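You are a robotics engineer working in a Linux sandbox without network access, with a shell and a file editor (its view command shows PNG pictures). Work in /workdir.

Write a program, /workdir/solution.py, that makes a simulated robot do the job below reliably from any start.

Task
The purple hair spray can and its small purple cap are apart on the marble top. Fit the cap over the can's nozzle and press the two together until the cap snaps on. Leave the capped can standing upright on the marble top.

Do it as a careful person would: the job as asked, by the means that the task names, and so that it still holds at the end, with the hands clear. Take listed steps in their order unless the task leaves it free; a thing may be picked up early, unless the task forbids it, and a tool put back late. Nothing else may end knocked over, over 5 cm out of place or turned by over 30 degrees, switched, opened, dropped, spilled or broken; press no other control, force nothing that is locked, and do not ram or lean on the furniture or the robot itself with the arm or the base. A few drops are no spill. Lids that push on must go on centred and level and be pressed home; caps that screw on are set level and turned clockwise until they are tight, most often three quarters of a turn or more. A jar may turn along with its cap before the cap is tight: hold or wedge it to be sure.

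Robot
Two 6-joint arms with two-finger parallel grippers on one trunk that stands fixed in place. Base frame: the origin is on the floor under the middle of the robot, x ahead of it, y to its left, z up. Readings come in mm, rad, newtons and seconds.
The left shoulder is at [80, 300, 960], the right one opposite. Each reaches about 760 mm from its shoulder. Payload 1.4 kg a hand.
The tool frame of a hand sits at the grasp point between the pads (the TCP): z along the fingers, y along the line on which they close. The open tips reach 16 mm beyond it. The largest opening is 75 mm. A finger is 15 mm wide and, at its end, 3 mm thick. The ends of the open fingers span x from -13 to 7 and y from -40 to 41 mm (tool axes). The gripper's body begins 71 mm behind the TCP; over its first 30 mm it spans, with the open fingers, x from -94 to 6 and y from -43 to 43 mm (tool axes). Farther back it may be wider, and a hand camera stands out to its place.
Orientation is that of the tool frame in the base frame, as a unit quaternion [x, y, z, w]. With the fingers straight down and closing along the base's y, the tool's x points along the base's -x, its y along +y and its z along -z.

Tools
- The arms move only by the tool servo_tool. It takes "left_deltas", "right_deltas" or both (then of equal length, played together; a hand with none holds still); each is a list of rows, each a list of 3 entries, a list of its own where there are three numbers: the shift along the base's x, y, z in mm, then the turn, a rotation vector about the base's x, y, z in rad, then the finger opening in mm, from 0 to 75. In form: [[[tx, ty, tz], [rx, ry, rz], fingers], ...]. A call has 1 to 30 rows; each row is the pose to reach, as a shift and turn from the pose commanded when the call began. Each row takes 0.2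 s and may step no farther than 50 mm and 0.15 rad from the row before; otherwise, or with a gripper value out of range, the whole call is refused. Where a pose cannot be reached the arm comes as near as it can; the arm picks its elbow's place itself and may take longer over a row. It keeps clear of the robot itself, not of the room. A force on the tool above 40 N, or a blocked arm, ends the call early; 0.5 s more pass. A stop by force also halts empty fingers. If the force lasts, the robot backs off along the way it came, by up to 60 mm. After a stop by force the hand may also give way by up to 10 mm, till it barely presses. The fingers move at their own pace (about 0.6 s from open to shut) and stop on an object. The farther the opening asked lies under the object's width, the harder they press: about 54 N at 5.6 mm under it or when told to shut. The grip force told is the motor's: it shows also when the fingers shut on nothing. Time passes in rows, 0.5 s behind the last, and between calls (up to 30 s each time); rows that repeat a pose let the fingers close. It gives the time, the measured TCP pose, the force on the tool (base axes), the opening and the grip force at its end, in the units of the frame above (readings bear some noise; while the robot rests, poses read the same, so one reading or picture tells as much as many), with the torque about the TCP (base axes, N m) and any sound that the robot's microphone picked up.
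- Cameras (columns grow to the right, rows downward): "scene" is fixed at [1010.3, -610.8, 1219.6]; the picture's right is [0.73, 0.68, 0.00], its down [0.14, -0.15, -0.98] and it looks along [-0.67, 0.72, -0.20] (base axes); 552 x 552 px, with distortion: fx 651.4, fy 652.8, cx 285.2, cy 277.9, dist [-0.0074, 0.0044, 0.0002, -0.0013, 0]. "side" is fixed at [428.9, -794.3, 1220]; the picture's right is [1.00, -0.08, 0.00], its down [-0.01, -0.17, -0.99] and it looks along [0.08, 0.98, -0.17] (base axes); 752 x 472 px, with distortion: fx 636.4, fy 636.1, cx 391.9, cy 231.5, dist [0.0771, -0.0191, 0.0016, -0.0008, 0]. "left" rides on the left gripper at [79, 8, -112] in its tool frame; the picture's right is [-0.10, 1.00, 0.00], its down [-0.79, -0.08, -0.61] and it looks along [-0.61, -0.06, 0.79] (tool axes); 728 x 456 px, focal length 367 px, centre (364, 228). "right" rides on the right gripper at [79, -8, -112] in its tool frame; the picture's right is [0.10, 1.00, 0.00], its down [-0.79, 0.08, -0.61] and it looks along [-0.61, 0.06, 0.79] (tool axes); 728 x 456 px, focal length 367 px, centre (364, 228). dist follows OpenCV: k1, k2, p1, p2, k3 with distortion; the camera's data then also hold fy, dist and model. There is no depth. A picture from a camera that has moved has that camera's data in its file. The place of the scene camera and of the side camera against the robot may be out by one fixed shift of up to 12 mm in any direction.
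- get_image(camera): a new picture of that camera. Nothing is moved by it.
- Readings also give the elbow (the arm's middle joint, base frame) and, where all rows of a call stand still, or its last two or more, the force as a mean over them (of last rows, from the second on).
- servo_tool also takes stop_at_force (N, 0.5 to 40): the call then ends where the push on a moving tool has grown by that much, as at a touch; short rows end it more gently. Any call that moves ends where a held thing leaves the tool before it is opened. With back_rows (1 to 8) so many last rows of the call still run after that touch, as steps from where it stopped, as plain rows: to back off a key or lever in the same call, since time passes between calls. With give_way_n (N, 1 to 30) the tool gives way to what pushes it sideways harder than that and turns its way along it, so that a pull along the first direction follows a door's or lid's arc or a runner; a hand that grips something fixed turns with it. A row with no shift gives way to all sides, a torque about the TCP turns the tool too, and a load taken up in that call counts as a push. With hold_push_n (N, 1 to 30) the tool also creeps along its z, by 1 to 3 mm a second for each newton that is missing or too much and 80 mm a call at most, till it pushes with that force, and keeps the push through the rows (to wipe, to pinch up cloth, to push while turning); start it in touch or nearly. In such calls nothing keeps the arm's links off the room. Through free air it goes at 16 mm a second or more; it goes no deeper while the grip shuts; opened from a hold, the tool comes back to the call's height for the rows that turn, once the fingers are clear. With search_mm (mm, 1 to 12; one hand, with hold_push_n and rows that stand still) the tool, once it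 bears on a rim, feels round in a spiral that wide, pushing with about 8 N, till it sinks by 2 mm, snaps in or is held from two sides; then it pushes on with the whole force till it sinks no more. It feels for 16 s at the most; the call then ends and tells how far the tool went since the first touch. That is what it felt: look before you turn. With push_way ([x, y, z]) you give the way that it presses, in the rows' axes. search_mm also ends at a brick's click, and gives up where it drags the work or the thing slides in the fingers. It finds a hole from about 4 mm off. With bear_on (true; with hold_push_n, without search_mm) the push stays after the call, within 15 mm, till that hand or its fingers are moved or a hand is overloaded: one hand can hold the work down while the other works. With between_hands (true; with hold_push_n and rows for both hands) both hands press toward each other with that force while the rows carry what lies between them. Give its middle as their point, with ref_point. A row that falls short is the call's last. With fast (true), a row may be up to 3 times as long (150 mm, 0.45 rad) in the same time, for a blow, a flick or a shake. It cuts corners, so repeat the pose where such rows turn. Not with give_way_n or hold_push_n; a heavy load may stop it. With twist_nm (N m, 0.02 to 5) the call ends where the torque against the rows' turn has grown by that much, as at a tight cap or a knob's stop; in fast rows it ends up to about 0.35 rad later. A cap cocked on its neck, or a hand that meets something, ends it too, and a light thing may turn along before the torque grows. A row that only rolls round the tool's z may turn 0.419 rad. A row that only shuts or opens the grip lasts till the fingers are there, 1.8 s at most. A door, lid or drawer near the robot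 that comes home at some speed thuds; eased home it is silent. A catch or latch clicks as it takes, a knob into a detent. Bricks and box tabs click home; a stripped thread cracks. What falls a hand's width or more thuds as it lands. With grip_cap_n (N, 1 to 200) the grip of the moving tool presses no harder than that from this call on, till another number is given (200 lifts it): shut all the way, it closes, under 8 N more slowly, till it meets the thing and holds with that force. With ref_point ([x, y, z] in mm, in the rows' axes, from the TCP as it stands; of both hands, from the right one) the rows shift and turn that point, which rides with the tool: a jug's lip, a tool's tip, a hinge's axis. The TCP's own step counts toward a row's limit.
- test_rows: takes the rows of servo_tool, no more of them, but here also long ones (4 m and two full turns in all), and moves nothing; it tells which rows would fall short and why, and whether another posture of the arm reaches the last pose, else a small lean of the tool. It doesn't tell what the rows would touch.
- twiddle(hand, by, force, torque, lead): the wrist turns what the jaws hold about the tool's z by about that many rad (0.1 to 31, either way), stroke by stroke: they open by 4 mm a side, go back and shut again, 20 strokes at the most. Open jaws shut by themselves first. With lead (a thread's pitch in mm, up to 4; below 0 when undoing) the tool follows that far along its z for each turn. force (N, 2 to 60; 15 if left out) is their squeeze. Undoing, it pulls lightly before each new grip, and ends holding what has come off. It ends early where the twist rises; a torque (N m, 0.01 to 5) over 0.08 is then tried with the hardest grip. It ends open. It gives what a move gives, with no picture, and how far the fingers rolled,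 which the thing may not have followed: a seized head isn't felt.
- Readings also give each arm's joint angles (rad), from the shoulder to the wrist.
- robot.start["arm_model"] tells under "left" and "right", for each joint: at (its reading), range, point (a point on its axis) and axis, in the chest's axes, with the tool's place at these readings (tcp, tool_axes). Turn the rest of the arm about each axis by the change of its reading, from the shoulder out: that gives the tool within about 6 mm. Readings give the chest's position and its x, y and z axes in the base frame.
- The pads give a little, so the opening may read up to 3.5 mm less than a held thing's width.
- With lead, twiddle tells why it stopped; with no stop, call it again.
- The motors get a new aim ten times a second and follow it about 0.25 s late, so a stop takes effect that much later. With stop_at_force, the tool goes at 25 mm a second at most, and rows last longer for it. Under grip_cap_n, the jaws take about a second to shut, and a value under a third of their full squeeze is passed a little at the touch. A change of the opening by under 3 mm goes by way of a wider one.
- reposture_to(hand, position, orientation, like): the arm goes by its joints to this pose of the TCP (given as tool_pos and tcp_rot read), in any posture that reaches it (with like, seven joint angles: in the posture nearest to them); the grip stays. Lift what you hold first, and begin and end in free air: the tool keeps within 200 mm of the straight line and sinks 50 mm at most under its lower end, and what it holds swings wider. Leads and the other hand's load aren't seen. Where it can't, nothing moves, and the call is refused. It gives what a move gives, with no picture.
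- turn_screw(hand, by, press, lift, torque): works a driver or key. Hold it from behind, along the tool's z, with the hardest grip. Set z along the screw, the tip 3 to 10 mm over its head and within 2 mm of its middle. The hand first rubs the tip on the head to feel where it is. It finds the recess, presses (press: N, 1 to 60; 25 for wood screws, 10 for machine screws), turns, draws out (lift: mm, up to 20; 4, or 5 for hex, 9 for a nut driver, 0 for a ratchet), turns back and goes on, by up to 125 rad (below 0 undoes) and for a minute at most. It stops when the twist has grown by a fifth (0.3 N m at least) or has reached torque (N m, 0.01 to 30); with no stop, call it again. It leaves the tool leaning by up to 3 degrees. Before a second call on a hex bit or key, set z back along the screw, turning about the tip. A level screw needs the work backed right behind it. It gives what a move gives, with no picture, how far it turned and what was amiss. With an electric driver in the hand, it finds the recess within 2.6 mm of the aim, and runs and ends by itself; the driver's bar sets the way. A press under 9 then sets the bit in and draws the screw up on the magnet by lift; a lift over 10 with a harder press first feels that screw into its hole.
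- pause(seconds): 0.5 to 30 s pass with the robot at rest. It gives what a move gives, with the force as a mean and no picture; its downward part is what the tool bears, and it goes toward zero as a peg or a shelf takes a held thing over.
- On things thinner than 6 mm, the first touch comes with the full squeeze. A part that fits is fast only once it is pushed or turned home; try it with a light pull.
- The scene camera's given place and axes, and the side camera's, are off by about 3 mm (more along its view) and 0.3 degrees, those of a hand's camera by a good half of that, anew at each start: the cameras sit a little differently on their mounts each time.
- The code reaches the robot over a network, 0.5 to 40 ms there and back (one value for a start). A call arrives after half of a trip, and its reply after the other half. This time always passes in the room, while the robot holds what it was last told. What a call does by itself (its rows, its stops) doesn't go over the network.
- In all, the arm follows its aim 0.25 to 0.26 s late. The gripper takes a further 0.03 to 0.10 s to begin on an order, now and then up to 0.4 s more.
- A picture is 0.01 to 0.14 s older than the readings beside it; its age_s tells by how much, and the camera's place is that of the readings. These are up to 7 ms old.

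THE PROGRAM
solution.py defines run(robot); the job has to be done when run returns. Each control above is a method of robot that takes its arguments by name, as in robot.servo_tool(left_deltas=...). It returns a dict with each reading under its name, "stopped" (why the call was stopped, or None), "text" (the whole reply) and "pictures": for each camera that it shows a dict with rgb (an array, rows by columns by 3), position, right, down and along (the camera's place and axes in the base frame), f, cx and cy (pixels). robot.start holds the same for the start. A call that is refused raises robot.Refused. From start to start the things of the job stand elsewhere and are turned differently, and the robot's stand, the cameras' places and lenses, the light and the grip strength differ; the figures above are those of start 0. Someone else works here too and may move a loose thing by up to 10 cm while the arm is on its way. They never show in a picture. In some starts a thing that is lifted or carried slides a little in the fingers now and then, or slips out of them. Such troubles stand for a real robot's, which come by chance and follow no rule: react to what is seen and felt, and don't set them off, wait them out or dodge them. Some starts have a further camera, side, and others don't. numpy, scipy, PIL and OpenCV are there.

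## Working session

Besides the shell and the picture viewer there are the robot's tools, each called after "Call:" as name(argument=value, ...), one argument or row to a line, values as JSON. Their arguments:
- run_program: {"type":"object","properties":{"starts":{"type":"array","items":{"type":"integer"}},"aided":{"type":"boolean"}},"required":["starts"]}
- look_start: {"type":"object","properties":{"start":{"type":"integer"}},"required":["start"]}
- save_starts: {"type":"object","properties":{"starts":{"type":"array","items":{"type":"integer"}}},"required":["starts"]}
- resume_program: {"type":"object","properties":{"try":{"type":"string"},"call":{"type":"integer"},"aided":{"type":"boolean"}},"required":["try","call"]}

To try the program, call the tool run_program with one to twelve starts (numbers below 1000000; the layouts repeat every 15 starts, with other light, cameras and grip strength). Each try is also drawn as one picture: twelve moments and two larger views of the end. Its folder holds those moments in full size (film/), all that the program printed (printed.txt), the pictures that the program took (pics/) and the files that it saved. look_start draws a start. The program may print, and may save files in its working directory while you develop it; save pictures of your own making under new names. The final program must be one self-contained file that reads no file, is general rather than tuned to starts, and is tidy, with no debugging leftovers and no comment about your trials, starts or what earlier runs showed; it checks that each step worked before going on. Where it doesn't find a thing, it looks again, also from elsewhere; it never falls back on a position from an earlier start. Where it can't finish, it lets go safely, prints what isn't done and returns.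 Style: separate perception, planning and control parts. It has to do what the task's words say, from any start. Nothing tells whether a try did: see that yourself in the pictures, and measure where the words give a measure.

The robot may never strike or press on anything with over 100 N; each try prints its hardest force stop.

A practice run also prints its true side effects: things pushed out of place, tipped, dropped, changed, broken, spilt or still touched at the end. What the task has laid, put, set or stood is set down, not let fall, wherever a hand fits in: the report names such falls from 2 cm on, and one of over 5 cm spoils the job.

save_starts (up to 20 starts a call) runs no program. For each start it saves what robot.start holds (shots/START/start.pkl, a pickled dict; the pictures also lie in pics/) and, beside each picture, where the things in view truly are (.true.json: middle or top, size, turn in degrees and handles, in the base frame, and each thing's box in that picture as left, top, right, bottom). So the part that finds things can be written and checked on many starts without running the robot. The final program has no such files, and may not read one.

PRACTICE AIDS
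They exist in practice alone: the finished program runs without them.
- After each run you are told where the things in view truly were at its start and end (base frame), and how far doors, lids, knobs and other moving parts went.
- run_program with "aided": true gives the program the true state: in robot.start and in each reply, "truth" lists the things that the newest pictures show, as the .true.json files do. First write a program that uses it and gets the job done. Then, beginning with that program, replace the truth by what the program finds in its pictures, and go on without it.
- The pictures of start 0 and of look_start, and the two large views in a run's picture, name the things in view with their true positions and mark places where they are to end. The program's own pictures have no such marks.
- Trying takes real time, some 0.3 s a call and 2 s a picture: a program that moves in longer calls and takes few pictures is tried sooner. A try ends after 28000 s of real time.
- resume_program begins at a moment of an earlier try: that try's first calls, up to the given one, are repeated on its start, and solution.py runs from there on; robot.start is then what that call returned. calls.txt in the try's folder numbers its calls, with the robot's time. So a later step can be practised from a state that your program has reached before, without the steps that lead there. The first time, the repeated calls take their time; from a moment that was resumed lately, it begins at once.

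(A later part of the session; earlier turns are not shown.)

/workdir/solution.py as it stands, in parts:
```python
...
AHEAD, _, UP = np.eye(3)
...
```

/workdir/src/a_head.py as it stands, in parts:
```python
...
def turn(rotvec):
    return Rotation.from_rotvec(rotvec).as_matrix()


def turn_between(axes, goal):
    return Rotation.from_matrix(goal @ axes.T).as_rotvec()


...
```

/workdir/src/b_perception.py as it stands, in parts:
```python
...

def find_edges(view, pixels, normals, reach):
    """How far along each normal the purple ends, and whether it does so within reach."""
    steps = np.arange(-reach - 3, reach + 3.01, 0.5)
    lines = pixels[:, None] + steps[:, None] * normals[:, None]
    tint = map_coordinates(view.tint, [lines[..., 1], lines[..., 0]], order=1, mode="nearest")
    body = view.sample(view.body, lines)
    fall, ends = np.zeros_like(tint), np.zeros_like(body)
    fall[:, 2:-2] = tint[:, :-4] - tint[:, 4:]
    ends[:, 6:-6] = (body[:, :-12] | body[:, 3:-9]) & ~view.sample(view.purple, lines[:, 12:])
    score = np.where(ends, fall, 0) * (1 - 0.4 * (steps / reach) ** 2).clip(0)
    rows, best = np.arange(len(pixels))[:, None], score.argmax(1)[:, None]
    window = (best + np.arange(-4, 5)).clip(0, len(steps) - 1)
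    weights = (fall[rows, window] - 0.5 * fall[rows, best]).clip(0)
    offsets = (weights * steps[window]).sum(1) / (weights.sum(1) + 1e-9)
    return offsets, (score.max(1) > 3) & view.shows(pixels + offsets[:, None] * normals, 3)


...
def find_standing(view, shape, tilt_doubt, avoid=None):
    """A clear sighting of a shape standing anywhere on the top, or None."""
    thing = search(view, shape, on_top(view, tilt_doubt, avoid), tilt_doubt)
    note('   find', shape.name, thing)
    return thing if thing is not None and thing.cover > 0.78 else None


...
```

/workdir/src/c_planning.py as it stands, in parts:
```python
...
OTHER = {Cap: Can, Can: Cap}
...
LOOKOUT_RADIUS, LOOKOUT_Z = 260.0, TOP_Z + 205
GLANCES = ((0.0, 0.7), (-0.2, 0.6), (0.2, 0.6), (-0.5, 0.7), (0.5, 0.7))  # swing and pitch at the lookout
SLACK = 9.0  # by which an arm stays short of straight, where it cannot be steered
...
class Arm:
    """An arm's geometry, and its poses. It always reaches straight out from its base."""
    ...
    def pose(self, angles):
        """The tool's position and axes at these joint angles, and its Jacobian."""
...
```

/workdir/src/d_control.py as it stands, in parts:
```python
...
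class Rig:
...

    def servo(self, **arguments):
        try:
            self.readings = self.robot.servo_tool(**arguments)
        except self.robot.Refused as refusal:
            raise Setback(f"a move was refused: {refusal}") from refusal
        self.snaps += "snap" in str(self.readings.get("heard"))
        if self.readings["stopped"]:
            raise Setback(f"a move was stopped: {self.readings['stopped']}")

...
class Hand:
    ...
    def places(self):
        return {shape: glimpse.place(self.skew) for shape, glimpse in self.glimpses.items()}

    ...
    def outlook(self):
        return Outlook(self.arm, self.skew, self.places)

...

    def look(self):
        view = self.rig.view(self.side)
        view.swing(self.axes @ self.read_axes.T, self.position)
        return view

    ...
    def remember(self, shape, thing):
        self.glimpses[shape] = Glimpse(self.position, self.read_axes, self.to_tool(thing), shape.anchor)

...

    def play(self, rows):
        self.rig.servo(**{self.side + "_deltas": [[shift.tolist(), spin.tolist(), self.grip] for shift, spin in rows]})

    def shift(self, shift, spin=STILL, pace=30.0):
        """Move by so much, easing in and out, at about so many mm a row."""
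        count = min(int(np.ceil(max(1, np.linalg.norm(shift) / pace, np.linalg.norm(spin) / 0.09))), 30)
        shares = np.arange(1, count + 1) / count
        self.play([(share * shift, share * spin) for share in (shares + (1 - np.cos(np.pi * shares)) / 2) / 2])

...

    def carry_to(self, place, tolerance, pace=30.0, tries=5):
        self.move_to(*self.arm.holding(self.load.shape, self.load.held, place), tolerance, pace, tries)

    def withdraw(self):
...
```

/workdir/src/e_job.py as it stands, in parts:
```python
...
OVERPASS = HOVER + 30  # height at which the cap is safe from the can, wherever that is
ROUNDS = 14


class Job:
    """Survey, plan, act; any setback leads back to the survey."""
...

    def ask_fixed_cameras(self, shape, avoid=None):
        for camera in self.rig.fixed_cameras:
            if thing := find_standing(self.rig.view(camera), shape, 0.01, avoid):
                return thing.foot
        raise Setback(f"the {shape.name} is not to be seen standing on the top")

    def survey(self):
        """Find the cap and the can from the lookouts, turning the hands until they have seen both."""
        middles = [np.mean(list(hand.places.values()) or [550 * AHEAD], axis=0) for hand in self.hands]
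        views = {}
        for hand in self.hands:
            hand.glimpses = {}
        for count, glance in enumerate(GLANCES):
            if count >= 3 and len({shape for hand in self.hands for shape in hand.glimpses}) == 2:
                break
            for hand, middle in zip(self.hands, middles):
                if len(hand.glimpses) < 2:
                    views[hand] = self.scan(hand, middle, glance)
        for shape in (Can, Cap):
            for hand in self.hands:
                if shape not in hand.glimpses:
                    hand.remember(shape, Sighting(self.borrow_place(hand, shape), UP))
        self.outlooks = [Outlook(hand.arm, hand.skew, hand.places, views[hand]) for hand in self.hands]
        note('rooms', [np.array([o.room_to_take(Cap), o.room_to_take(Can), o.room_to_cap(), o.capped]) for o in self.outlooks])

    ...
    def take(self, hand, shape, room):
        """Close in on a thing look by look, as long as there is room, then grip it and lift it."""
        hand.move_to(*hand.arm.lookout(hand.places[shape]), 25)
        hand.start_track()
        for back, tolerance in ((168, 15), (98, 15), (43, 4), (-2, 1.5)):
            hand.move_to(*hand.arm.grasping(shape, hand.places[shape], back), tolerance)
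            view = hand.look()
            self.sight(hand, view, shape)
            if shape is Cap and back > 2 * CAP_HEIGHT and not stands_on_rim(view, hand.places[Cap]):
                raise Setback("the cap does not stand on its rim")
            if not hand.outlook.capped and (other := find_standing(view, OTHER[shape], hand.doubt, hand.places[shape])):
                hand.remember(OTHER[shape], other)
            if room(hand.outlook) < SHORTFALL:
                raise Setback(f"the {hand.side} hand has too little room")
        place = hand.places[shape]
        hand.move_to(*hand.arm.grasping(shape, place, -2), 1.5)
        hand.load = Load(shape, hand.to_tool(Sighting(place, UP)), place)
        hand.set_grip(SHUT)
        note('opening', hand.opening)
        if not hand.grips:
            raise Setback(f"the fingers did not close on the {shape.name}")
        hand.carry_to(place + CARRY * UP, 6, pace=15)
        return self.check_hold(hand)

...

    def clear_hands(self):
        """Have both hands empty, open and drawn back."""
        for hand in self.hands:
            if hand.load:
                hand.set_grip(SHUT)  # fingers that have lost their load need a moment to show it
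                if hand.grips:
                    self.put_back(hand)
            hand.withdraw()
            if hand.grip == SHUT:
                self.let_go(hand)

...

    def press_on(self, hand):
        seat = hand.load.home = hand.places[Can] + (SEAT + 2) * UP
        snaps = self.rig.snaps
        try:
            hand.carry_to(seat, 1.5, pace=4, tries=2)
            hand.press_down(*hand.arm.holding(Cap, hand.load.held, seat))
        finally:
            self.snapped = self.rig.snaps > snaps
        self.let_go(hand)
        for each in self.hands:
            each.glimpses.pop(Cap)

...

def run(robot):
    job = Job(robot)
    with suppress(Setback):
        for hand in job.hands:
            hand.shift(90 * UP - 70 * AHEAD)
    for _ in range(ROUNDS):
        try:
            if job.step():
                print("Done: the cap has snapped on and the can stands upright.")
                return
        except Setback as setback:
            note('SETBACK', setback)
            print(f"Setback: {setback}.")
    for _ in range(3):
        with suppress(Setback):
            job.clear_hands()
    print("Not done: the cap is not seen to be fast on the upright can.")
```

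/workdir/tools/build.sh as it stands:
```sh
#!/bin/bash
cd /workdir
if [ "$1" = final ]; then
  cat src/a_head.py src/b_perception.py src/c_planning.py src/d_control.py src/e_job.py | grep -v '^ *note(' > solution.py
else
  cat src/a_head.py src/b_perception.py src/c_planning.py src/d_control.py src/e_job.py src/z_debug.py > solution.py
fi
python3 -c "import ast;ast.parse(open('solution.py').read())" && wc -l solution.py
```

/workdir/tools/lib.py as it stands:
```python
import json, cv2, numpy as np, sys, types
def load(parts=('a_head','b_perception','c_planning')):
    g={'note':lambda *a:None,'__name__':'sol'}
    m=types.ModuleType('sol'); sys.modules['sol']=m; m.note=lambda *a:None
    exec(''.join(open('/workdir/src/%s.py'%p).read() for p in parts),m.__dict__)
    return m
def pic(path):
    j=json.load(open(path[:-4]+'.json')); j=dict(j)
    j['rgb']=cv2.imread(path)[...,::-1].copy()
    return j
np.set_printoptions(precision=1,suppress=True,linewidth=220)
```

Call:
run_program(
  starts=[8,23,9,12,6,3],
  aided=true,
)

```text
start 8: the program ran to its end; ended at 82 s after 89 calls; force stops 0; side effects: none; picture: runs/016_start8/film.png
truly, at the start (base frame, mm): hair spray can middle [459.0, -98.0, 937.0], turned -175.0 degrees; lid middle [550.0, 30.0, 881.0], turned -90.0 degrees; top left drawer middle [626.0, 425.0, 693.0], slid to -0.0 (shut 0.0, open 420.0); sponge middle [720.0, -320.0, 876.0]; right cupboard door middle [421.0, -246.0, 462.0], turned to 0.0 degrees (shut 0.0, open 105.0); top right drawer middle [626.0, -615.0, 693.0], slid to 0.0 (shut 0.0, open 420.0); microfibre cloth middle [811.0, 459.0, 863.0], its own corners [[645.0, 629.0, 863.0], [643.0, 305.0, 863.0], [966.0, 297.0, 865.0], [968.0, 620.0, 863.0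]], 100% lying open; squeegee middle [770.0, 100.0, 872.0], turned -90.0 degrees
truly, at the end (base frame, mm): hair spray can middle [467.0, -101.0, 937.0], turned -175.0 degrees; lid middle [467.0, -101.0, 1004.0], turned -106.0 degrees
truly, parts that move: top left drawer slides from 0 (shut) to 420 (open) mm: -0 at the start, -0 to -0 on the way, -0 at the end; right cupboard door turns from 0 (shut) to 105 (open) degrees: 0 at the start, 0 to 0 on the way, 0 at the end; top right drawer slides from 0 (shut) to 420 (open) mm: 0 at the start, 0 to 0 on the way, 0 at the end; left cupboard door turns from 0 (shut) to 105 (open) degrees: 0 at the start, 0 to 0 on the way, 0 at the end
FAULT deaf
Setback: a move was stopped: stopped in row 2 (left hand): the arm was blocked; the commanded pose is now the measured one.
Done: the cap has snapped on and the can stands upright.

start 23: the program ran to its end; ended at 82 s after 89 calls; force stops 0; side effects: none; picture: runs/016_start23/film.png
truly, at the start (base frame, mm): hair spray can middle [459.0, -98.0, 937.0], turned -175.0 degrees; lid middle [550.0, 30.0, 881.0], turned -90.0 degrees; sponge middle [720.0, -320.0, 876.0]; top left drawer middle [626.0, 425.0, 693.0], slid to -0.0 (shut 0.0, open 420.0); right cupboard door middle [421.0, -246.0, 462.0], turned to 0.0 degrees (shut 0.0, open 105.0); top right drawer middle [626.0, -615.0, 693.0], slid to 0.0 (shut 0.0, open 420.0); squeegee middle [770.0, 100.0, 872.0], turned -90.0 degrees; microfibre cloth middle [811.0, 459.0, 863.0], its own corners [[645.0, 629.0, 863.0], [643.0, 305.0, 863.0], [966.0, 297.0, 865.0], [968.0, 620.0, 863.0]], 100% lying open
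truly, at the end (base frame, mm): hair spray can middle [464.0, -101.0, 937.0], turned -175.0 degrees; lid middle [464.0, -101.0, 1004.0], turned -104.0 degrees
truly, parts that move: top left drawer slides from 0 (shut) to 420 (open) mm: -0 at the start, -0 to -0 on the way, -0 at the end; right cupboard door turns from 0 (shut) to 105 (open) degrees: 0 at the start, 0 to 0 on the way, 0 at the end; top right drawer slides from 0 (shut) to 420 (open) mm: 0 at the start, 0 to 0 on the way, 0 at the end; left cupboard door turns from 0 (shut) to 105 (open) degrees: 0 at the start, 0 to 0 on the way, 0 at the end; glass spray trigger turns from 0 (shut) to 20 (open) degrees: -0 at the start, -0 to -0 on the way, -0 at the end
FAULT deaf
Setback: a move was stopped: stopped in row 2 (left hand): the arm was blocked; the commanded pose is now the measured one.
Done: the cap has snapped on and the can stands upright.

start 9: the program ran to its end; ended at 91 s after 95 calls; force stops 0; side effects: none; picture: runs/016_start9/film.png
truly, at the start (base frame, mm): hair spray can middle [473.0, -131.0, 937.0], turned 84.0 degrees; lid middle [500.0, 80.0, 881.0], turned -90.0 degrees; squeegee middle [720.0, 150.0, 872.0], turned -90.0 degrees; microfibre cloth middle [761.0, 509.0, 863.0], its own corners [[595.0, 679.0, 863.0], [593.0, 355.0, 863.0], [916.0, 347.0, 865.0], [918.0, 670.0, 863.0]], 100% lying open; right cupboard door middle [371.0, -196.0, 462.0], turned to 0.0 degrees (shut 0.0, open 105.0)
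truly, at the end (base frame, mm): hair spray can middle [474.0, -131.0, 937.0], turned 84.0 degrees; lid middle [474.0, -131.0, 1004.0], turned -108.0 degrees; sponge middle [670.0, -270.0, 876.0]
truly, parts that move: right cupboard door turns from 0 (shut) to 105 (open) degrees: 0 at the start, 0 to 0 on the way, 0 at the end; left cupboard door turns from 0 (shut) to 105 (open) degrees: 0 at the start, 0 to 0 on the way, 0 at the end; glass spray trigger turns from 0 (shut) to 20 (open) degrees: -0 at the start, -0 to -0 on the way, -0 at the end
FAULT deaf
Done: the cap has snapped on and the can stands upright.

start 12: the program ran to its end; ended at 84 s after 88 calls; force stops 0; side effects: none; picture: runs/016_start12/film.png
truly, at the start (base frame, mm): hair spray can middle [489.0, -159.0, 937.0], turned -64.0 degrees; lid middle [500.0, 80.0, 881.0], turned -90.0 degrees; sponge middle [670.0, -270.0, 876.0]; top left drawer middle [576.0, 475.0, 693.0], slid to -0.0 (shut 0.0, open 420.0); top right drawer middle [576.0, -565.0, 693.0], slid to 0.0 (shut 0.0, open 420.0); squeegee middle [720.0, 150.0, 872.0], turned -90.0 degrees; microfibre cloth middle [761.0, 509.0, 863.0], its own corners [[595.0, 679.0, 863.0], [593.0, 355.0, 863.0], [916.0, 347.0, 865.0], [918.0, 670.0, 863.0]], 100% lying open; bud vase middle [830.0, -250.0, 935.0], turned -90.0 degrees; right cupboard door middle [371.0, -196.0, 462.0], turned to 0.0 degrees (shut 0.0, open 105.0)
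truly, at the end (base frame, mm): hair spray can middle [493.0, -157.0, 937.0], turned -63.0 degrees; lid middle [493.0, -157.0, 1004.0], turned -113.0 degrees; sponge middle [670.0, -270.0, 876.0]
truly, parts that move: top left drawer slides from 0 (shut) to 420 (open) mm: -0 at the start, -0 to -0 on the way, -0 at the end; top right drawer slides from 0 (shut) to 420 (open) mm: 0 at the start, 0 to 0 on the way, 0 at the end; right cupboard door turns from 0 (shut) to 105 (open) degrees: 0 at the start, 0 to 0 on the way, 0 at the end; left cupboard door turns from 0 (shut) to 105 (open) degrees: 0 at the start, 0 to 0 on the way, 0 at the end; glass spray trigger turns from 0 (shut) to 20 (open) degrees: -0 at the start, -0 to -0 on the way, -0 at the end; bathroom spray trigger turns from 0 (shut) to 20 (open) degrees: -0 at the start, -0 to -0 on the way, -0 at the end
FAULT deaf
Done: the cap has snapped on and the can stands upright.

start 6: the program ran to its end; ended at 109 s after 115 calls; force stops 0; side effects: none; picture: runs/016_start6/film.png
truly, at the start (base frame, mm): hair spray can middle [639.0, -70.0, 937.0], turned -153.0 degrees; lid middle [650.0, 80.0, 881.0], turned -90.0 degrees; top left drawer middle [726.0, 475.0, 693.0], slid to -0.0 (shut 0.0, open 420.0); sponge middle [820.0, -270.0, 876.0]
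truly, at the end (base frame, mm): hair spray can middle [558.0, -21.0, 937.0], turned -141.0 degrees; lid middle [558.0, -21.0, 1004.0], turned -102.0 degrees
truly, parts that move: top left drawer slides from 0 (shut) to 420 (open) mm: -0 at the start, -0 to -0 on the way, -0 at the end; left cupboard door turns from 0 (shut) to 105 (open) degrees: 0 at the start, 0 to 0 on the way, 0 at the end
FAULT deaf
Setback: a move was stopped: stopped in row 3 (left hand): the arm was blocked; the commanded pose is now the measured one.
Done: the cap has snapped on and the can stands upright.

start 3: the program ran to its end; ended at 95 s after 103 calls; force stops 0; side effects: none; picture: runs/016_start3/film.png
truly, at the start (base frame, mm): hair spray can middle [482.0, -209.0, 937.0], turned 117.0 degrees; lid middle [550.0, 80.0, 881.0], turned -90.0 degrees; sponge middle [720.0, -270.0, 876.0]; top left drawer middle [626.0, 475.0, 693.0], slid to -0.0 (shut 0.0, open 420.0); plastic cup middle [740.0, -400.0, 910.0], turned -90.0 degrees; top right drawer middle [626.0, -565.0, 693.0], slid to 0.0 (shut 0.0, open 420.0); squeegee middle [770.0, 150.0, 872.0], turned -90.0 degrees; right cupboard door middle [421.0, -196.0, 462.0], turned to 0.0 degrees (shut 0.0, open 105.0)
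truly, at the end (base frame, mm): hair spray can middle [478.0, -214.0, 937.0], turned 117.0 degrees; lid middle [478.0, -214.0, 1004.0], turned -112.0 degrees
truly, parts that move: top left drawer slides from 0 (shut) to 420 (open) mm: -0 at the start, -0 to -0 on the way, -0 at the end; top right drawer slides from 0 (shut) to 420 (open) mm: 0 at the start, 0 to 0 on the way, 0 at the end; right cupboard door turns from 0 (shut) to 105 (open) degrees: 0 at the start, 0 to 0 on the way, 0 at the end; left cupboard door turns from 0 (shut) to 105 (open) degrees: 0 at the start, 0 to 0 on the way, 0 at the end
FAULT deaf
Done: the cap has snapped on and the can stands upright.
```

```bash
cd /workdir && cat > tools/press2.py <<'EOF'
import pickle,numpy as np,glob,re,sys
sys.path.insert(0,'tools')
from lib import *
m=load(); s0=pickle.load(open('shots/0/start.pkl','rb'))
arms={k:m.Arm(s0['arm_model'][k],np.array(s0['chest position'])) for k in('left','right')}
for d in sys.argv[1:]:
    c=pickle.load(open(d+'/calls.pkl','rb')); L=open(d+'/log.txt').read()
    s=int(re.findall(r'\[(\d+)\] press 1 ',L)[0])
    side='left' if 'left_deltas' in c[s-1][1] else 'right'
    # commanded pose, tracked from the start
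    P=np.array(s0[side+'_tool_pos']); R=m.Rotation.from_quat(s0[side+'_tcp_rot']).as_matrix(); o=[]
    for i,(n,k,r) in enumerate(c):
        if n!='servo_tool': continue
        if side+'_deltas' in k: P=P+k[side+'_deltas'][-1][0]; R=m.turn(np.array(k[side+'_deltas'][-1][1]))@R
        if i>=s-2:
            p=np.array(last[side+'_tool_pos'] if r['stopped'] else r[side+'_tool_pos']); q=m.Rotation.from_quat((last if r['stopped'] else r)[side+'_tcp_rot']).as_matrix()
            o.append('%d/%.2f/%.0f%s%s'%(np.linalg.norm(P-p),np.linalg.norm(m.turn_between(q,R)),r[side+'_force'][2],'S' if r.get('heard') else '','B'+r['stopped'][15] if r['stopped'] else ''))
            if r['stopped'] or len(o)>10 or (len(o)>1 and k[side+'_deltas'][-1][0][2]>0): break
        last=r
    print(d[5:],side,' '.join(o[:1]+o[5:]))
EOF
python3 tools/press2.py runs/016* runs/013_start5 runs/015_start8 runs/012_start40506
```

```text
016_start12 right 6/0.02/3 77/0.27/11 88/0.31/14S 101/0.35/16 114/0.40/16 125/0.43/19 134/0.47/20
016_start23 left 7/0.02/-0 73/0.22/4 87/0.27/9 101/0.31/12S 115/0.35/15 129/0.39/18 144/0.43/4B2
016_start3 right 1/0.01/1 63/0.23/9 75/0.27/11S 86/0.31/12 97/0.34/14 108/0.38/19 115/0.41/19
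016_start6 left 8/0.02/3 77/0.24/6 93/0.29/11S 108/0.34/12 124/0.38/5B3
016_start8 left 7/0.02/2 71/0.22/7 84/0.26/6S 99/0.31/14 113/0.35/13 127/0.39/18 142/0.43/1B2
016_start9 right 2/0.01/1 67/0.23/10S 79/0.28/12 92/0.32/14 105/0.36/17 116/0.40/18 124/0.43/20
013_start5 right 6/0.01/1 78/0.24/6 92/0.29/7S 106/0.33/11 121/0.37/15 135/0.42/19 150/0.47/1B2
015_start8 left 8/0.00/2 93/0.29/11 110/0.34/2SB3
012_start40506 left 5/0.01/2 76/0.24/11 90/0.29/9 105/0.33/11 119/0.38/15S 12/0.04/-0
```

```bash
cd /workdir && python3 - <<'EOF'
s=open('tools/press2.py').read()
s=s.replace("            o.append(","""            A=arms[side]; a=np.array((last if r['stopped'] else r)[side+'_joint angles'])[A.joints]; x=a.copy()
            pp,RR,_=A.pose(a)
            for _ in range(30):
                p1,R1,J=A.pose(x); x=x+0.5*np.linalg.solve(J,np.r_[P-p+pp-p1,m.turn_between(R1,R@q.T@RR)])
            E.append(str(np.round((x-a)[1:4]*100).astype(int))+('B' if r['stopped'] else '')+('S' if r.get('heard') else '')+' %.1fs'%(r['time']-last['time']))
            o.append(""").replace("o=[]","o=[];E=[]").replace("' '.join(o[:1]+o[5:])","' '.join(E[-4:])")
open('tools/press3.py','w').write(s)
EOF
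python3 tools/press3.py runs/016* runs/013_start5 runs/015_start8 runs/012_start40506
```

```text
016_start12 right [ 8  7 20] 0.9s [10  8 22] 1.0s [10  9 24] 0.9s [11 10 26] 1.0s
016_start23 left [ 8  8 16]S 0.9s [ 9  9 17] 1.0s [10 11 18] 0.9s [11 13 19]B 1.4s
016_start3 right [ 7  6 17] 0.9s [ 8  7 18] 1.0s [ 9  8 20] 0.9s [11  8 22] 0.9s
016_start6 left [ 5  6 13] 1.1s [ 7  6 16]S 1.1s [ 8  7 18] 1.1s [10  9 20]B 1.7s
016_start8 left [ 9  6 16] 0.9s [10  8 17] 1.0s [12  9 19] 1.0s [13 10 20]B 1.6s
016_start9 right [ 8  6 18] 1.0s [ 9  7 19] 0.9s [10  8 21] 1.0s [11 10 23] 0.9s
013_start5 right [ 8  8 17] 0.9s [10  9 18] 1.0s [12  8 22] 1.0s [14  9 24]B 1.4s
015_start8 left [5 4 9] 1.1s [ 6  5 12] 1.2s [ 8  5 15] 1.1s [ 9  6 18]BS 1.6s
012_start40506 left [ 6  6 17] 1.2s [ 8  8 18] 0.9s [ 9  9 20]S 1.0s [0 1 3] 3.5s
```

```bash
cd /workdir && python3 - <<'EOF'
def sub(f,a,b):
    s=open(f).read(); assert s.count(a)==1,(f,a,s.count(a)); open(f,'w').write(s.replace(a,b))
sub('src/e_job.py','''    print("Not done: the cap is not seen to be fast on the upright can.")''','''    if job.snapped:
        print("Not done: the cap has snapped on, but the capped can is not seen standing upright.")
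    else:
        print("Not done: the cap has not been pressed home on the can.")''')
sub('src/e_job.py','''def run(robot):
    job = Job(robot)
    with suppress(Setback):
        for hand in job.hands:
            hand.shift(90 * UP - 70 * AHEAD)
''','''def run(robot):
    job = Job(robot)
    with suppress(Setback):
        job.raise_hands()
''')
sub('src/e_job.py','''    def clear_hands(self):''','''    def raise_hands(self):
        """Lift the hands off the top before they first turn."""
        for hand in self.hands:
            hand.shift(90 * UP - 70 * AHEAD)

    def clear_hands(self):''')
sub('src/e_job.py','or [550 * AHEAD], axis=0)','or [FIRST_GAZE], axis=0)')
sub('src/c_planning.py','GLANCES = (','FIRST_GAZE = 550 * AHEAD  # where the hands look before they have seen anything\nGLANCES = (')
sub('src/e_job.py','ROUNDS = 14\n','ROUNDS = 14  # of surveying and acting, before the job is given up\n')
sub('src/b_perception.py','''def find_edges(''','''def find_edges(''')
sub('src/d_control.py','''    def play(self, rows):
        self.rig.servo(**{self.side + "_deltas": [[shift.tolist(), spin.tolist(), self.grip] for shift, spin in rows]})''','''    def play(self, rows):
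        deltas = [[shift.tolist(), spin.tolist(), self.grip] for shift, spin in rows]
        self.rig.servo(**{self.side + "_deltas": deltas})''')
sub('src/e_job.py','''            if not hand.outlook.capped and (other := find_standing(view, OTHER[shape], hand.doubt, hand.places[shape])):
                hand.remember(OTHER[shape], other)''','''            other = find_standing(view, OTHER[shape], hand.doubt, hand.places[shape])
            if other and not hand.outlook.capped:
                hand.remember(OTHER[shape], other)''')
sub('src/e_job.py','''        """Close in on a thing look by look, as long as there is room, then grip it and lift it."""''','''        """Close in on a thing look by look, as long as there is room, then grip it and lift it.

        Gives the view of the lifted thing.
        """''')
sub('src/e_job.py','''    def press_on(self, hand):
''','''    def press_on(self, hand):
        """Seat the cap, press it until the snap is heard and let go."""
''')
sub('src/e_job.py','''    def ask_fixed_cameras(self, shape, avoid=None):
''','''    def ask_fixed_cameras(self, shape, avoid=None):
        """The place of a thing that neither hand has found."""
''')
sub('src/d_control.py','''    def look(self):
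''','''    def look(self):
        """A new view from the hand's camera, with the error in the read axes taken out."""
''')
sub('src/d_control.py','''    def carry_to(self, place, tolerance, pace=30.0, tries=5):
''','''    def carry_to(self, place, tolerance, pace=30.0, tries=5):
        """Bring the load's foot to a place, upright."""
''')
sub('src/d_control.py','''    def servo(self, **arguments):
''','''    def servo(self, **arguments):
        """Play rows; a refusal or a stop is a setback."""
''')
EOF
tools/build.sh final; awk 'length>115{print FILENAME": "FNR": "length}' solution.py; python3 -m pyflakes solution.py 2>&1 | head -3; grep -n -i 'note\|debug\|trial\|truth\|pickle\|open(' solution.py; python3 - <<'EOF'
import ast,re,collections
s=open('/workdir/solution.py').read(); t=ast.parse(s)
names=collections.Counter(re.findall(r'[A-Za-z_]\w*',s))
defs={n.name for n in ast.walk(t) if isinstance(n,(ast.FunctionDef,ast.ClassDef))}|{n.id for n in ast.walk(t) if isinstance(n,ast.Name) and isinstance(n.ctx,ast.Store)}|{n.attr for n in ast.walk(t) if isinstance(n,ast.Attribute) and isinstance(n.ctx,ast.Store)}
print('used once:',[d for d in defs if names[d]<2])
EOF
grep -n 'self.rgb' solution.py; sed -n '/^class Job/,/def borrow_place/p' solution.py | head -5; sed -n '/^def run/,$p' solution.py
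```

```text
1000 solution.py
python3.13: No module named pyflakes
used once: []
90:        self.rgb = rgb / white ** 0.7
91:        red, green, blue = np.moveaxis(self.rgb, -1, 0)
96:        self.marble = (peak > 0.5 * np.median(pale)) & (np.ptp(self.rgb, axis=-1) < 0.25 * peak)
class Job:
    """Survey, plan, act; any setback leads back to the survey."""

    def __init__(self, robot):
        self.rig = Rig(robot)
def run(robot):
    job = Job(robot)
    with suppress(Setback):
        job.raise_hands()
    for _ in range(ROUNDS):
        try:
            if job.step():
                print("Done: the cap has snapped on and the can stands upright.")
                return
        except Setback as setback:
            print(f"Setback: {setback}.")
    for _ in range(3):
        with suppress(Setback):
            job.clear_hands()
    if job.snapped:
        print("Not done: the cap has snapped on, but the capped can is not seen standing upright.")
    else:
        print("Not done: the cap has not been pressed home on the can.")
```

```bash
cd /workdir && python3 - <<'EOF'
s=open('src/b_perception.py').read()
s=s.replace("self.rgb = rgb / white ** 0.7","balanced = rgb / white ** 0.7").replace("np.moveaxis(self.rgb, -1, 0)","np.moveaxis(balanced, -1, 0)").replace("np.ptp(self.rgb, axis=-1)","np.ptp(balanced, axis=-1)")
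open('src/b_perception.py','w').write(s)
EOF
tools/build.sh final; grep -c 'self.rgb\|note(' solution.py; md5sum solution.py; cp solution.py exp/final_candidate.py
```

```text
1000 solution.py
0
9ac7b046bffb9be2e116d60cc5d8aec5  solution.py
```

Call:
run_program(
  starts=[300000,300001,300002,300003,300004,300005,300006,300007,300008,300009,300013,300014],
)

```text
start 300000: the program ran to its end; ended at 92 s after 97 calls; force stops 0; side effects: none; picture: runs/017_start300000/film.png
truly, at the start (base frame, mm): hair spray can middle [594.0, -154.0, 937.0], turned -88.0 degrees; lid middle [650.0, 180.0, 881.0], turned -90.0 degrees; top right drawer middle [726.0, -465.0, 693.0], slid to 0.0 (shut 0.0, open 420.0); plastic cup middle [840.0, -300.0, 910.0], turned -90.0 degrees; sponge middle [820.0, -170.0, 876.0]
truly, at the end (base frame, mm): hair spray can middle [590.0, -155.0, 937.0], turned -88.0 degrees; lid middle [590.0, -155.0, 1004.0], turned -133.0 degrees
truly, parts that move: top right drawer slides from 0 (shut) to 420 (open) mm: 0 at the start, 0 to 0 on the way, 0 at the end; left cupboard door turns from 0 (shut) to 105 (open) degrees: 0 at the start, 0 to 0 on the way, 0 at the end; top left drawer slides from 0 (shut) to 420 (open) mm: -0 at the start, -0 to -0 on the way, -0 at the end
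Done: the cap has snapped on and the can stands upright.

start 300001: the program ran to its end; ended at 56 s after 56 calls; force stops 0; side effects: none; picture: runs/017_start300001/film.png
truly, at the start (base frame, mm): hair spray can middle [497.0, -210.0, 937.0], turned -66.0 degrees; lid middle [550.0, 80.0, 881.0], turned -90.0 degrees; sponge middle [720.0, -270.0, 876.0]; top left drawer middle [626.0, 475.0, 693.0], slid to -0.0 (shut 0.0, open 420.0); plastic cup middle [740.0, -400.0, 910.0], turned -90.0 degrees; top right drawer middle [626.0, -565.0, 693.0], slid to 0.0 (shut 0.0, open 420.0); squeegee middle [770.0, 150.0, 872.0], turned -90.0 degrees; right cupboard door middle [421.0, -196.0, 462.0], turned to 0.0 degrees (shut 0.0, open 105.0)
truly, at the end (base frame, mm): hair spray can middle [497.0, -210.0, 937.0], turned -67.0 degrees; lid middle [497.0, -210.0, 1004.0], turned -115.0 degrees; sponge middle [720.0, -270.0, 876.0]
truly, parts that move: top left drawer slides from 0 (shut) to 420 (open) mm: -0 at the start, -0 to -0 on the way, -0 at the end; top right drawer slides from 0 (shut) to 420 (open) mm: 0 at the start, 0 to 0 on the way, 0 at the end; right cupboard door turns from 0 (shut) to 105 (open) degrees: 0 at the start, 0 to 0 on the way, 0 at the end; left cupboard door turns from 0 (shut) to 105 (open) degrees: 0 at the start, 0 to 0 on the way, 0 at the end
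Done: the cap has snapped on and the can stands upright.

start 300002: the program ran to its end; ended at 60 s after 63 calls; force stops 0; side effects: none; picture: runs/017_start300002/film.png
truly, at the start (base frame, mm): hair spray can middle [560.0, -73.0, 937.0], turned 126.0 degrees; lid middle [500.0, 80.0, 881.0], turned -90.0 degrees; sponge middle [670.0, -270.0, 876.0]; top left drawer middle [576.0, 475.0, 693.0], slid to -0.0 (shut 0.0, open 420.0); squeegee middle [720.0, 150.0, 872.0], turned -90.0 degrees; microfibre cloth middle [761.0, 509.0, 863.0], its own corners [[595.0, 679.0, 863.0], [593.0, 355.0, 863.0], [916.0, 347.0, 865.0], [918.0, 670.0, 863.0]], 100% lying open; bud vase middle [830.0, -250.0, 935.0], turned -90.0 degrees; right cupboard door middle [371.0, -196.0, 462.0], turned to 0.0 degrees (shut 0.0, open 105.0)
truly, at the end (base frame, mm): hair spray can middle [560.0, -74.0, 937.0], turned 126.0 degrees; lid middle [560.0, -74.0, 1004.0], turned -103.0 degrees; sponge middle [670.0, -270.0, 876.0]
truly, parts that move: top left drawer slides from 0 (shut) to 420 (open) mm: -0 at the start, -0 to -0 on the way, -0 at the end; right cupboard door turns from 0 (shut) to 105 (open) degrees: 0 at the start, 0 to 0 on the way, 0 at the end; left cupboard door turns from 0 (shut) to 105 (open) degrees: 0 at the start, 0 to 0 on the way, 0 at the end; glass spray trigger turns from 0 (shut) to 20 (open) degrees: -0 at the start, -0 to -0 on the way, -0 at the end; bathroom spray trigger turns from 0 (shut) to 20 (open) degrees: -0 at the start, -0 to -0 on the way, -0 at the end
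Done: the cap has snapped on and the can stands upright.

start 300003: the program ran to its end; ended at 73 s after 79 calls; force stops 0; side effects: none; picture: runs/017_start300003/film.png
truly, at the start (base frame, mm): hair spray can middle [482.0, -209.0, 937.0], turned 117.0 degrees; lid middle [550.0, 80.0, 881.0], turned -90.0 degrees; sponge middle [720.0, -270.0, 876.0]; top left drawer middle [626.0, 475.0, 693.0], slid to -0.0 (shut 0.0, open 420.0); top right drawer middle [626.0, -565.0, 693.0], slid to 0.0 (shut 0.0, open 420.0); squeegee middle [770.0, 150.0, 872.0], turned -90.0 degrees; right cupboard door middle [421.0, -196.0, 462.0], turned to 0.0 degrees (shut 0.0, open 105.0)
truly, at the end (base frame, mm): hair spray can middle [482.0, -209.0, 937.0], turned 117.0 degrees; lid middle [482.0, -209.0, 1004.0], turned -114.0 degrees
truly, parts that move: top left drawer slides from 0 (shut) to 420 (open) mm: -0 at the start, -0 to -0 on the way, -0 at the end; top right drawer slides from 0 (shut) to 420 (open) mm: 0 at the start, 0 to 0 on the way, 0 at the end; right cupboard door turns from 0 (shut) to 105 (open) degrees: 0 at the start, 0 to 0 on the way, 0 at the end; left cupboard door turns from 0 (shut) to 105 (open) degrees: 0 at the start, 0 to 0 on the way, 0 at the end
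Done: the cap has snapped on and the can stands upright.

start 300004: the program ran to its end; ended at 62 s after 65 calls; force stops 0; side effects: none; picture: runs/017_start300004/film.png
truly, at the start (base frame, mm): hair spray can middle [539.0, -108.0, 937.0], turned 150.0 degrees; lid middle [500.0, 80.0, 881.0], turned -90.0 degrees; sponge middle [670.0, -270.0, 876.0]; top left drawer middle [576.0, 475.0, 693.0], slid to -0.0 (shut 0.0, open 420.0); squeegee middle [720.0, 150.0, 872.0], turned -90.0 degrees; microfibre cloth middle [761.0, 509.0, 863.0], its own corners [[595.0, 679.0, 863.0], [593.0, 355.0, 863.0], [916.0, 347.0, 865.0], [918.0, 670.0, 863.0]], 100% lying open; bud vase middle [830.0, -250.0, 935.0], turned -90.0 degrees; right cupboard door middle [371.0, -196.0, 462.0], turned to 0.0 degrees (shut 0.0, open 105.0)
truly, at the end (base frame, mm): hair spray can middle [536.0, -110.0, 937.0], turned 150.0 degrees; lid middle [536.0, -110.0, 1004.0], turned -107.0 degrees; sponge middle [670.0, -270.0, 876.0]
truly, parts that move: top left drawer slides from 0 (shut) to 420 (open) mm: -0 at the start, -0 to -0 on the way, -0 at the end; right cupboard door turns from 0 (shut) to 105 (open) degrees: 0 at the start, 0 to 0 on the way, 0 at the end; left cupboard door turns from 0 (shut) to 105 (open) degrees: 0 at the start, 0 to 0 on the way, 0 at the end; glass spray trigger turns from 0 (shut) to 20 (open) degrees: -0 at the start, -0 to -0 on the way, -0 at the end; bathroom spray trigger turns from 0 (shut) to 20 (open) degrees: -0 at the start, -0 to -0 on the way, -0 at the end
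Done: the cap has snapped on and the can stands upright.

start 300005: the program ran to its end; ended at 60 s after 62 calls; force stops 0; side effects: none; picture: runs/017_start300005/film.png
truly, at the start (base frame, mm): hair spray can middle [561.0, -40.0, 937.0], turned -172.0 degrees; lid middle [500.0, 80.0, 881.0], turned -90.0 degrees; sponge middle [670.0, -270.0, 876.0]; plastic cup middle [690.0, -400.0, 910.0], turned -90.0 degrees; top left drawer middle [576.0, 475.0, 693.0], slid to -0.0 (shut 0.0, open 420.0); top right drawer middle [576.0, -565.0, 693.0], slid to 0.0 (shut 0.0, open 420.0); squeegee middle [720.0, 150.0, 872.0], turned -90.0 degrees; microfibre cloth middle [761.0, 509.0, 863.0], its own corners [[595.0, 679.0, 863.0], [593.0, 355.0, 863.0], [916.0, 347.0, 865.0], [918.0, 670.0, 863.0]], 100% lying open; bud vase middle [830.0, -250.0, 935.0], turned -90.0 degrees; right cupboard door middle [371.0, -196.0, 462.0], turned to 0.0 degrees (shut 0.0, open 105.0)
truly, at the end (base frame, mm): hair spray can middle [561.0, -39.0, 937.0], turned -171.0 degrees; lid middle [561.0, -39.0, 1004.0], turned -102.0 degrees; sponge middle [670.0, -270.0, 876.0]
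truly, parts that move: top left drawer slides from 0 (shut) to 420 (open) mm: -0 at the start, -0 to -0 on the way, -0 at the end; top right drawer slides from 0 (shut) to 420 (open) mm: 0 at the start, 0 to 0 on the way, 0 at the end; right cupboard door turns from 0 (shut) to 105 (open) degrees: 0 at the start, 0 to 0 on the way, 0 at the end; left cupboard door turns from 0 (shut) to 105 (open) degrees: 0 at the start, 0 to 0 on the way, 0 at the end; glass spray trigger turns from 0 (shut) to 20 (open) degrees: -0 at the start, -0 to -0 on the way, -0 at the end; bathroom spray trigger turns from 0 (shut) to 20 (open) degrees: -0 at the start, -0 to -0 on the way, -0 at the end
Done: the cap has snapped on and the can stands upright.

start 300006: the program ran to its end; ended at 93 s after 98 calls; force stops 0; side effects: none; picture: runs/017_start300006/film.png
truly, at the start (base frame, mm): hair spray can middle [639.0, -70.0, 937.0], turned -153.0 degrees; lid middle [650.0, 80.0, 881.0], turned -90.0 degrees; top left drawer middle [726.0, 475.0, 693.0], slid to -0.0 (shut 0.0, open 420.0); sponge middle [820.0, -270.0, 876.0]
truly, at the end (base frame, mm): hair spray can middle [538.0, -6.0, 937.0], turned -142.0 degrees; lid middle [538.0, -6.0, 1004.0], turned -103.0 degrees
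truly, parts that move: top left drawer slides from 0 (shut) to 420 (open) mm: -0 at the start, -0 to -0 on the way, -0 at the end; left cupboard door turns from 0 (shut) to 105 (open) degrees: 0 at the start, 0 to 0 on the way, 0 at the end
Done: the cap has snapped on and the can stands upright.

start 300007: the program ran to its end; ended at 64 s after 70 calls; force stops 0; side effects: none; picture: runs/017_start300007/film.png
truly, at the start (base frame, mm): hair spray can middle [568.0, -32.0, 937.0], turned -164.0 degrees; lid middle [500.0, 80.0, 881.0], turned -90.0 degrees; sponge middle [670.0, -270.0, 876.0]; plastic cup middle [690.0, -400.0, 910.0], turned -90.0 degrees; top left drawer middle [576.0, 475.0, 693.0], slid to -0.0 (shut 0.0, open 420.0); squeegee middle [720.0, 150.0, 872.0], turned -90.0 degrees; microfibre cloth middle [761.0, 509.0, 863.0], its own corners [[595.0, 679.0, 863.0], [593.0, 355.0, 863.0], [916.0, 347.0, 865.0], [918.0, 670.0, 863.0]], 100% lying open; right cupboard door middle [371.0, -196.0, 462.0], turned to 0.0 degrees (shut 0.0, open 105.0); bud vase middle [830.0, -250.0, 935.0], turned -90.0 degrees
truly, at the end (base frame, mm): hair spray can middle [568.0, -32.0, 937.0], turned -164.0 degrees; lid middle [568.0, -32.0, 1004.0], turned -103.0 degrees; sponge middle [670.0, -270.0, 876.0]
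truly, parts that move: top left drawer slides from 0 (shut) to 420 (open) mm: -0 at the start, -0 to -0 on the way, -0 at the end; right cupboard door turns from 0 (shut) to 105 (open) degrees: 0 at the start, 0 to 0 on the way, 0 at the end; left cupboard door turns from 0 (shut) to 105 (open) degrees: 0 at the start, 0 to 0 on the way, 0 at the end; bathroom spray trigger turns from 0 (shut) to 20 (open) degrees: -0 at the start, -0 to -0 on the way, -0 at the end; glass spray trigger turns from 0 (shut) to 20 (open) degrees: -0 at the start, -0 to -0 on the way, -0 at the end
Done: the cap has snapped on and the can stands upright.

start 300008: the program ran to its end; ended at 66 s after 70 calls; force stops 0; side effects: none; picture: runs/017_start300008/film.png
truly, at the start (base frame, mm): hair spray can middle [459.0, -98.0, 937.0], turned -175.0 degrees; lid middle [550.0, 30.0, 881.0], turned -90.0 degrees; sponge middle [720.0, -320.0, 876.0]; top left drawer middle [626.0, 425.0, 693.0], slid to -0.0 (shut 0.0, open 420.0); plastic cup middle [740.0, -450.0, 910.0], turned -90.0 degrees; right cupboard door middle [421.0, -246.0, 462.0], turned to 0.0 degrees (shut 0.0, open 105.0); top right drawer middle [626.0, -615.0, 693.0], slid to 0.0 (shut 0.0, open 420.0); squeegee middle [770.0, 100.0, 872.0], turned -90.0 degrees; microfibre cloth middle [811.0, 459.0, 863.0], its own corners [[645.0, 629.0, 863.0], [643.0, 305.0, 863.0], [966.0, 297.0, 865.0], [968.0, 620.0, 863.0]], 100% lying open
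truly, at the end (base frame, mm): hair spray can middle [458.0, -97.0, 937.0], turned -175.0 degrees; lid middle [458.0, -97.0, 1004.0], turned -105.0 degrees
truly, parts that move: top left drawer slides from 0 (shut) to 420 (open) mm: -0 at the start, -0 to -0 on the way, -0 at the end; right cupboard door turns from 0 (shut) to 105 (open) degrees: 0 at the start, 0 to 0 on the way, 0 at the end; top right drawer slides from 0 (shut) to 420 (open) mm: 0 at the start, 0 to 0 on the way, 0 at the end; left cupboard door turns from 0 (shut) to 105 (open) degrees: 0 at the start, 0 to 0 on the way, 0 at the end; glass spray trigger turns from 0 (shut) to 20 (open) degrees: -0 at the start, -0 to -0 on the way, -0 at the end
Done: the cap has snapped on and the can stands upright.

start 300009: the program ran to its end; ended at 65 s after 70 calls; force stops 0; side effects: none; picture: runs/017_start300009/film.png
truly, at the start (base frame, mm): hair spray can middle [473.0, -131.0, 937.0], turned 84.0 degrees; lid middle [500.0, 80.0, 881.0], turned -90.0 degrees; sponge middle [670.0, -270.0, 876.0]; plastic cup middle [690.0, -400.0, 910.0], turned -90.0 degrees; top left drawer middle [576.0, 475.0, 693.0], slid to -0.0 (shut 0.0, open 420.0); top right drawer middle [576.0, -565.0, 693.0], slid to 0.0 (shut 0.0, open 420.0); squeegee middle [720.0, 150.0, 872.0], turned -90.0 degrees; microfibre cloth middle [761.0, 509.0, 863.0], its own corners [[595.0, 679.0, 863.0], [593.0, 355.0, 863.0], [916.0, 347.0, 865.0], [918.0, 670.0, 863.0]], 100% lying open; bud vase middle [830.0, -250.0, 935.0], turned -90.0 degrees; right cupboard door middle [371.0, -196.0, 462.0], turned to 0.0 degrees (shut 0.0, open 105.0)
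truly, at the end (base frame, mm): hair spray can middle [473.0, -131.0, 937.0], turned 84.0 degrees; lid middle [473.0, -131.0, 1004.0], turned -107.0 degrees; sponge middle [670.0, -270.0, 876.0]
truly, parts that move: top left drawer slides from 0 (shut) to 420 (open) mm: -0 at the start, -0 to -0 on the way, -0 at the end; top right drawer slides from 0 (shut) to 420 (open) mm: 0 at the start, 0 to 0 on the way, 0 at the end; right cupboard door turns from 0 (shut) to 105 (open) degrees: 0 at the start, 0 to 0 on the way, 0 at the end; left cupboard door turns from 0 (shut) to 105 (open) degrees: 0 at the start, 0 to 0 on the way, 0 at the end; glass spray trigger turns from 0 (shut) to 20 (open) degrees: -0 at the start, -0 to -0 on the way, -0 at the end
Done: the cap has snapped on and the can stands upright.

start 300013: the program ran to its end; ended at 88 s after 93 calls; force stops 0; side effects: none; picture: runs/017_start300013/film.png
truly, at the start (base frame, mm): hair spray can middle [616.0, -3.0, 937.0], turned -48.0 degrees; lid middle [550.0, 130.0, 881.0], turned -90.0 degrees; sponge middle [720.0, -220.0, 876.0]; plastic cup middle [740.0, -350.0, 910.0], turned -90.0 degrees; top right drawer middle [626.0, -515.0, 693.0], slid to 0.0 (shut 0.0, open 420.0); top left drawer middle [626.0, 525.0, 693.0], slid to -0.0 (shut 0.0, open 420.0); squeegee middle [770.0, 200.0, 872.0], turned -90.0 degrees
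truly, at the end (base frame, mm): hair spray can middle [543.0, 8.0, 937.0], turned -44.0 degrees; lid middle [543.0, 8.0, 1004.0], turned -104.0 degrees
truly, parts that move: top right drawer slides from 0 (shut) to 420 (open) mm: 0 at the start, 0 to 0 on the way, 0 at the end; top left drawer slides from 0 (shut) to 420 (open) mm: -0 at the start, -0 to -0 on the way, -0 at the end; bathroom spray trigger turns from 0 (shut) to 20 (open) degrees: -0 at the start, -0 to -0 on the way, -0 at the end; glass spray trigger turns from 0 (shut) to 20 (open) degrees: -0 at the start, -0 to -0 on the way, -0 at the end; left cupboard door turns from 0 (shut) to 105 (open) degrees: 0 at the start, 0 to 0 on the way, 0 at the end
Setback: a move was stopped: stopped in row 2 (left hand): the arm was blocked; the commanded pose is now the measured one.
Done: the cap has snapped on and the can stands upright.

start 300014: the program ran to its end; ended at 61 s after 65 calls; force stops 0; side effects: none; picture: runs/017_start300014/film.png
truly, at the start (base frame, mm): hair spray can middle [523.0, -70.0, 937.0], turned 148.0 degrees; sponge middle [670.0, -320.0, 876.0]; lid middle [500.0, 30.0, 881.0], turned -90.0 degrees; plastic cup middle [690.0, -450.0, 910.0], turned -90.0 degrees; microfibre cloth middle [761.0, 459.0, 863.0], its own corners [[595.0, 629.0, 863.0], [593.0, 305.0, 863.0], [916.0, 297.0, 865.0], [918.0, 620.0, 863.0]], 100% lying open; squeegee middle [720.0, 100.0, 872.0], turned -90.0 degrees; right cupboard door middle [371.0, -246.0, 462.0], turned to 0.0 degrees (shut 0.0, open 105.0); bud vase middle [830.0, -300.0, 935.0], turned -90.0 degrees
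truly, at the end (base frame, mm): hair spray can middle [519.0, -67.0, 937.0], turned 148.0 degrees; lid middle [519.0, -67.0, 1004.0], turned -99.0 degrees; sponge middle [670.0, -320.0, 876.0]
truly, parts that move: right cupboard door turns from 0 (shut) to 105 (open) degrees: 0 at the start, 0 to 0 on the way, 0 at the end; top left drawer slides from 0 (shut) to 420 (open) mm: -0 at the start, -0 to -0 on the way, -0 at the end; left cupboard door turns from 0 (shut) to 105 (open) degrees: 0 at the start, 0 to 0 on the way, 0 at the end; glass spray trigger turns from 0 (shut) to 20 (open) degrees: -0 at the start, -0 to -0 on the way, -0 at the end; bathroom spray trigger turns from 0 (shut) to 20 (open) degrees: -0 at the start, -0 to -0 on the way, -0 at the end
Done: the cap has snapped on and the can stands upright.
```

```bash
cd /workdir && grep -n -i 'snap\|block' runs/017_start300013/calls.txt | cut -c1-250; tail -22 runs/017_start300013/calls.txt | cut -c1-170
```

```text
72 68.5 s servo_tool
73 69.2 s servo_tool
74 69.2 s get_image
75 70.1 s servo_tool
76 70.1 s get_image
77 71.1 s servo_tool
78 72.3 s servo_tool
79 73.4 s servo_tool
80 74.5 s servo_tool
81 75.8 s servo_tool
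82 76.9 s servo_tool
83 77.9 s servo_tool
84 78.8 s servo_tool
85 80.3 s servo_tool
86 81.4 s servo_tool
87 81.4 s get_image
88 82.8 s servo_tool
89 85.6 s servo_tool
90 86.5 s servo_tool
91 86.6 s get_image
92 87.8 s servo_tool
93 87.9 s get_image
```

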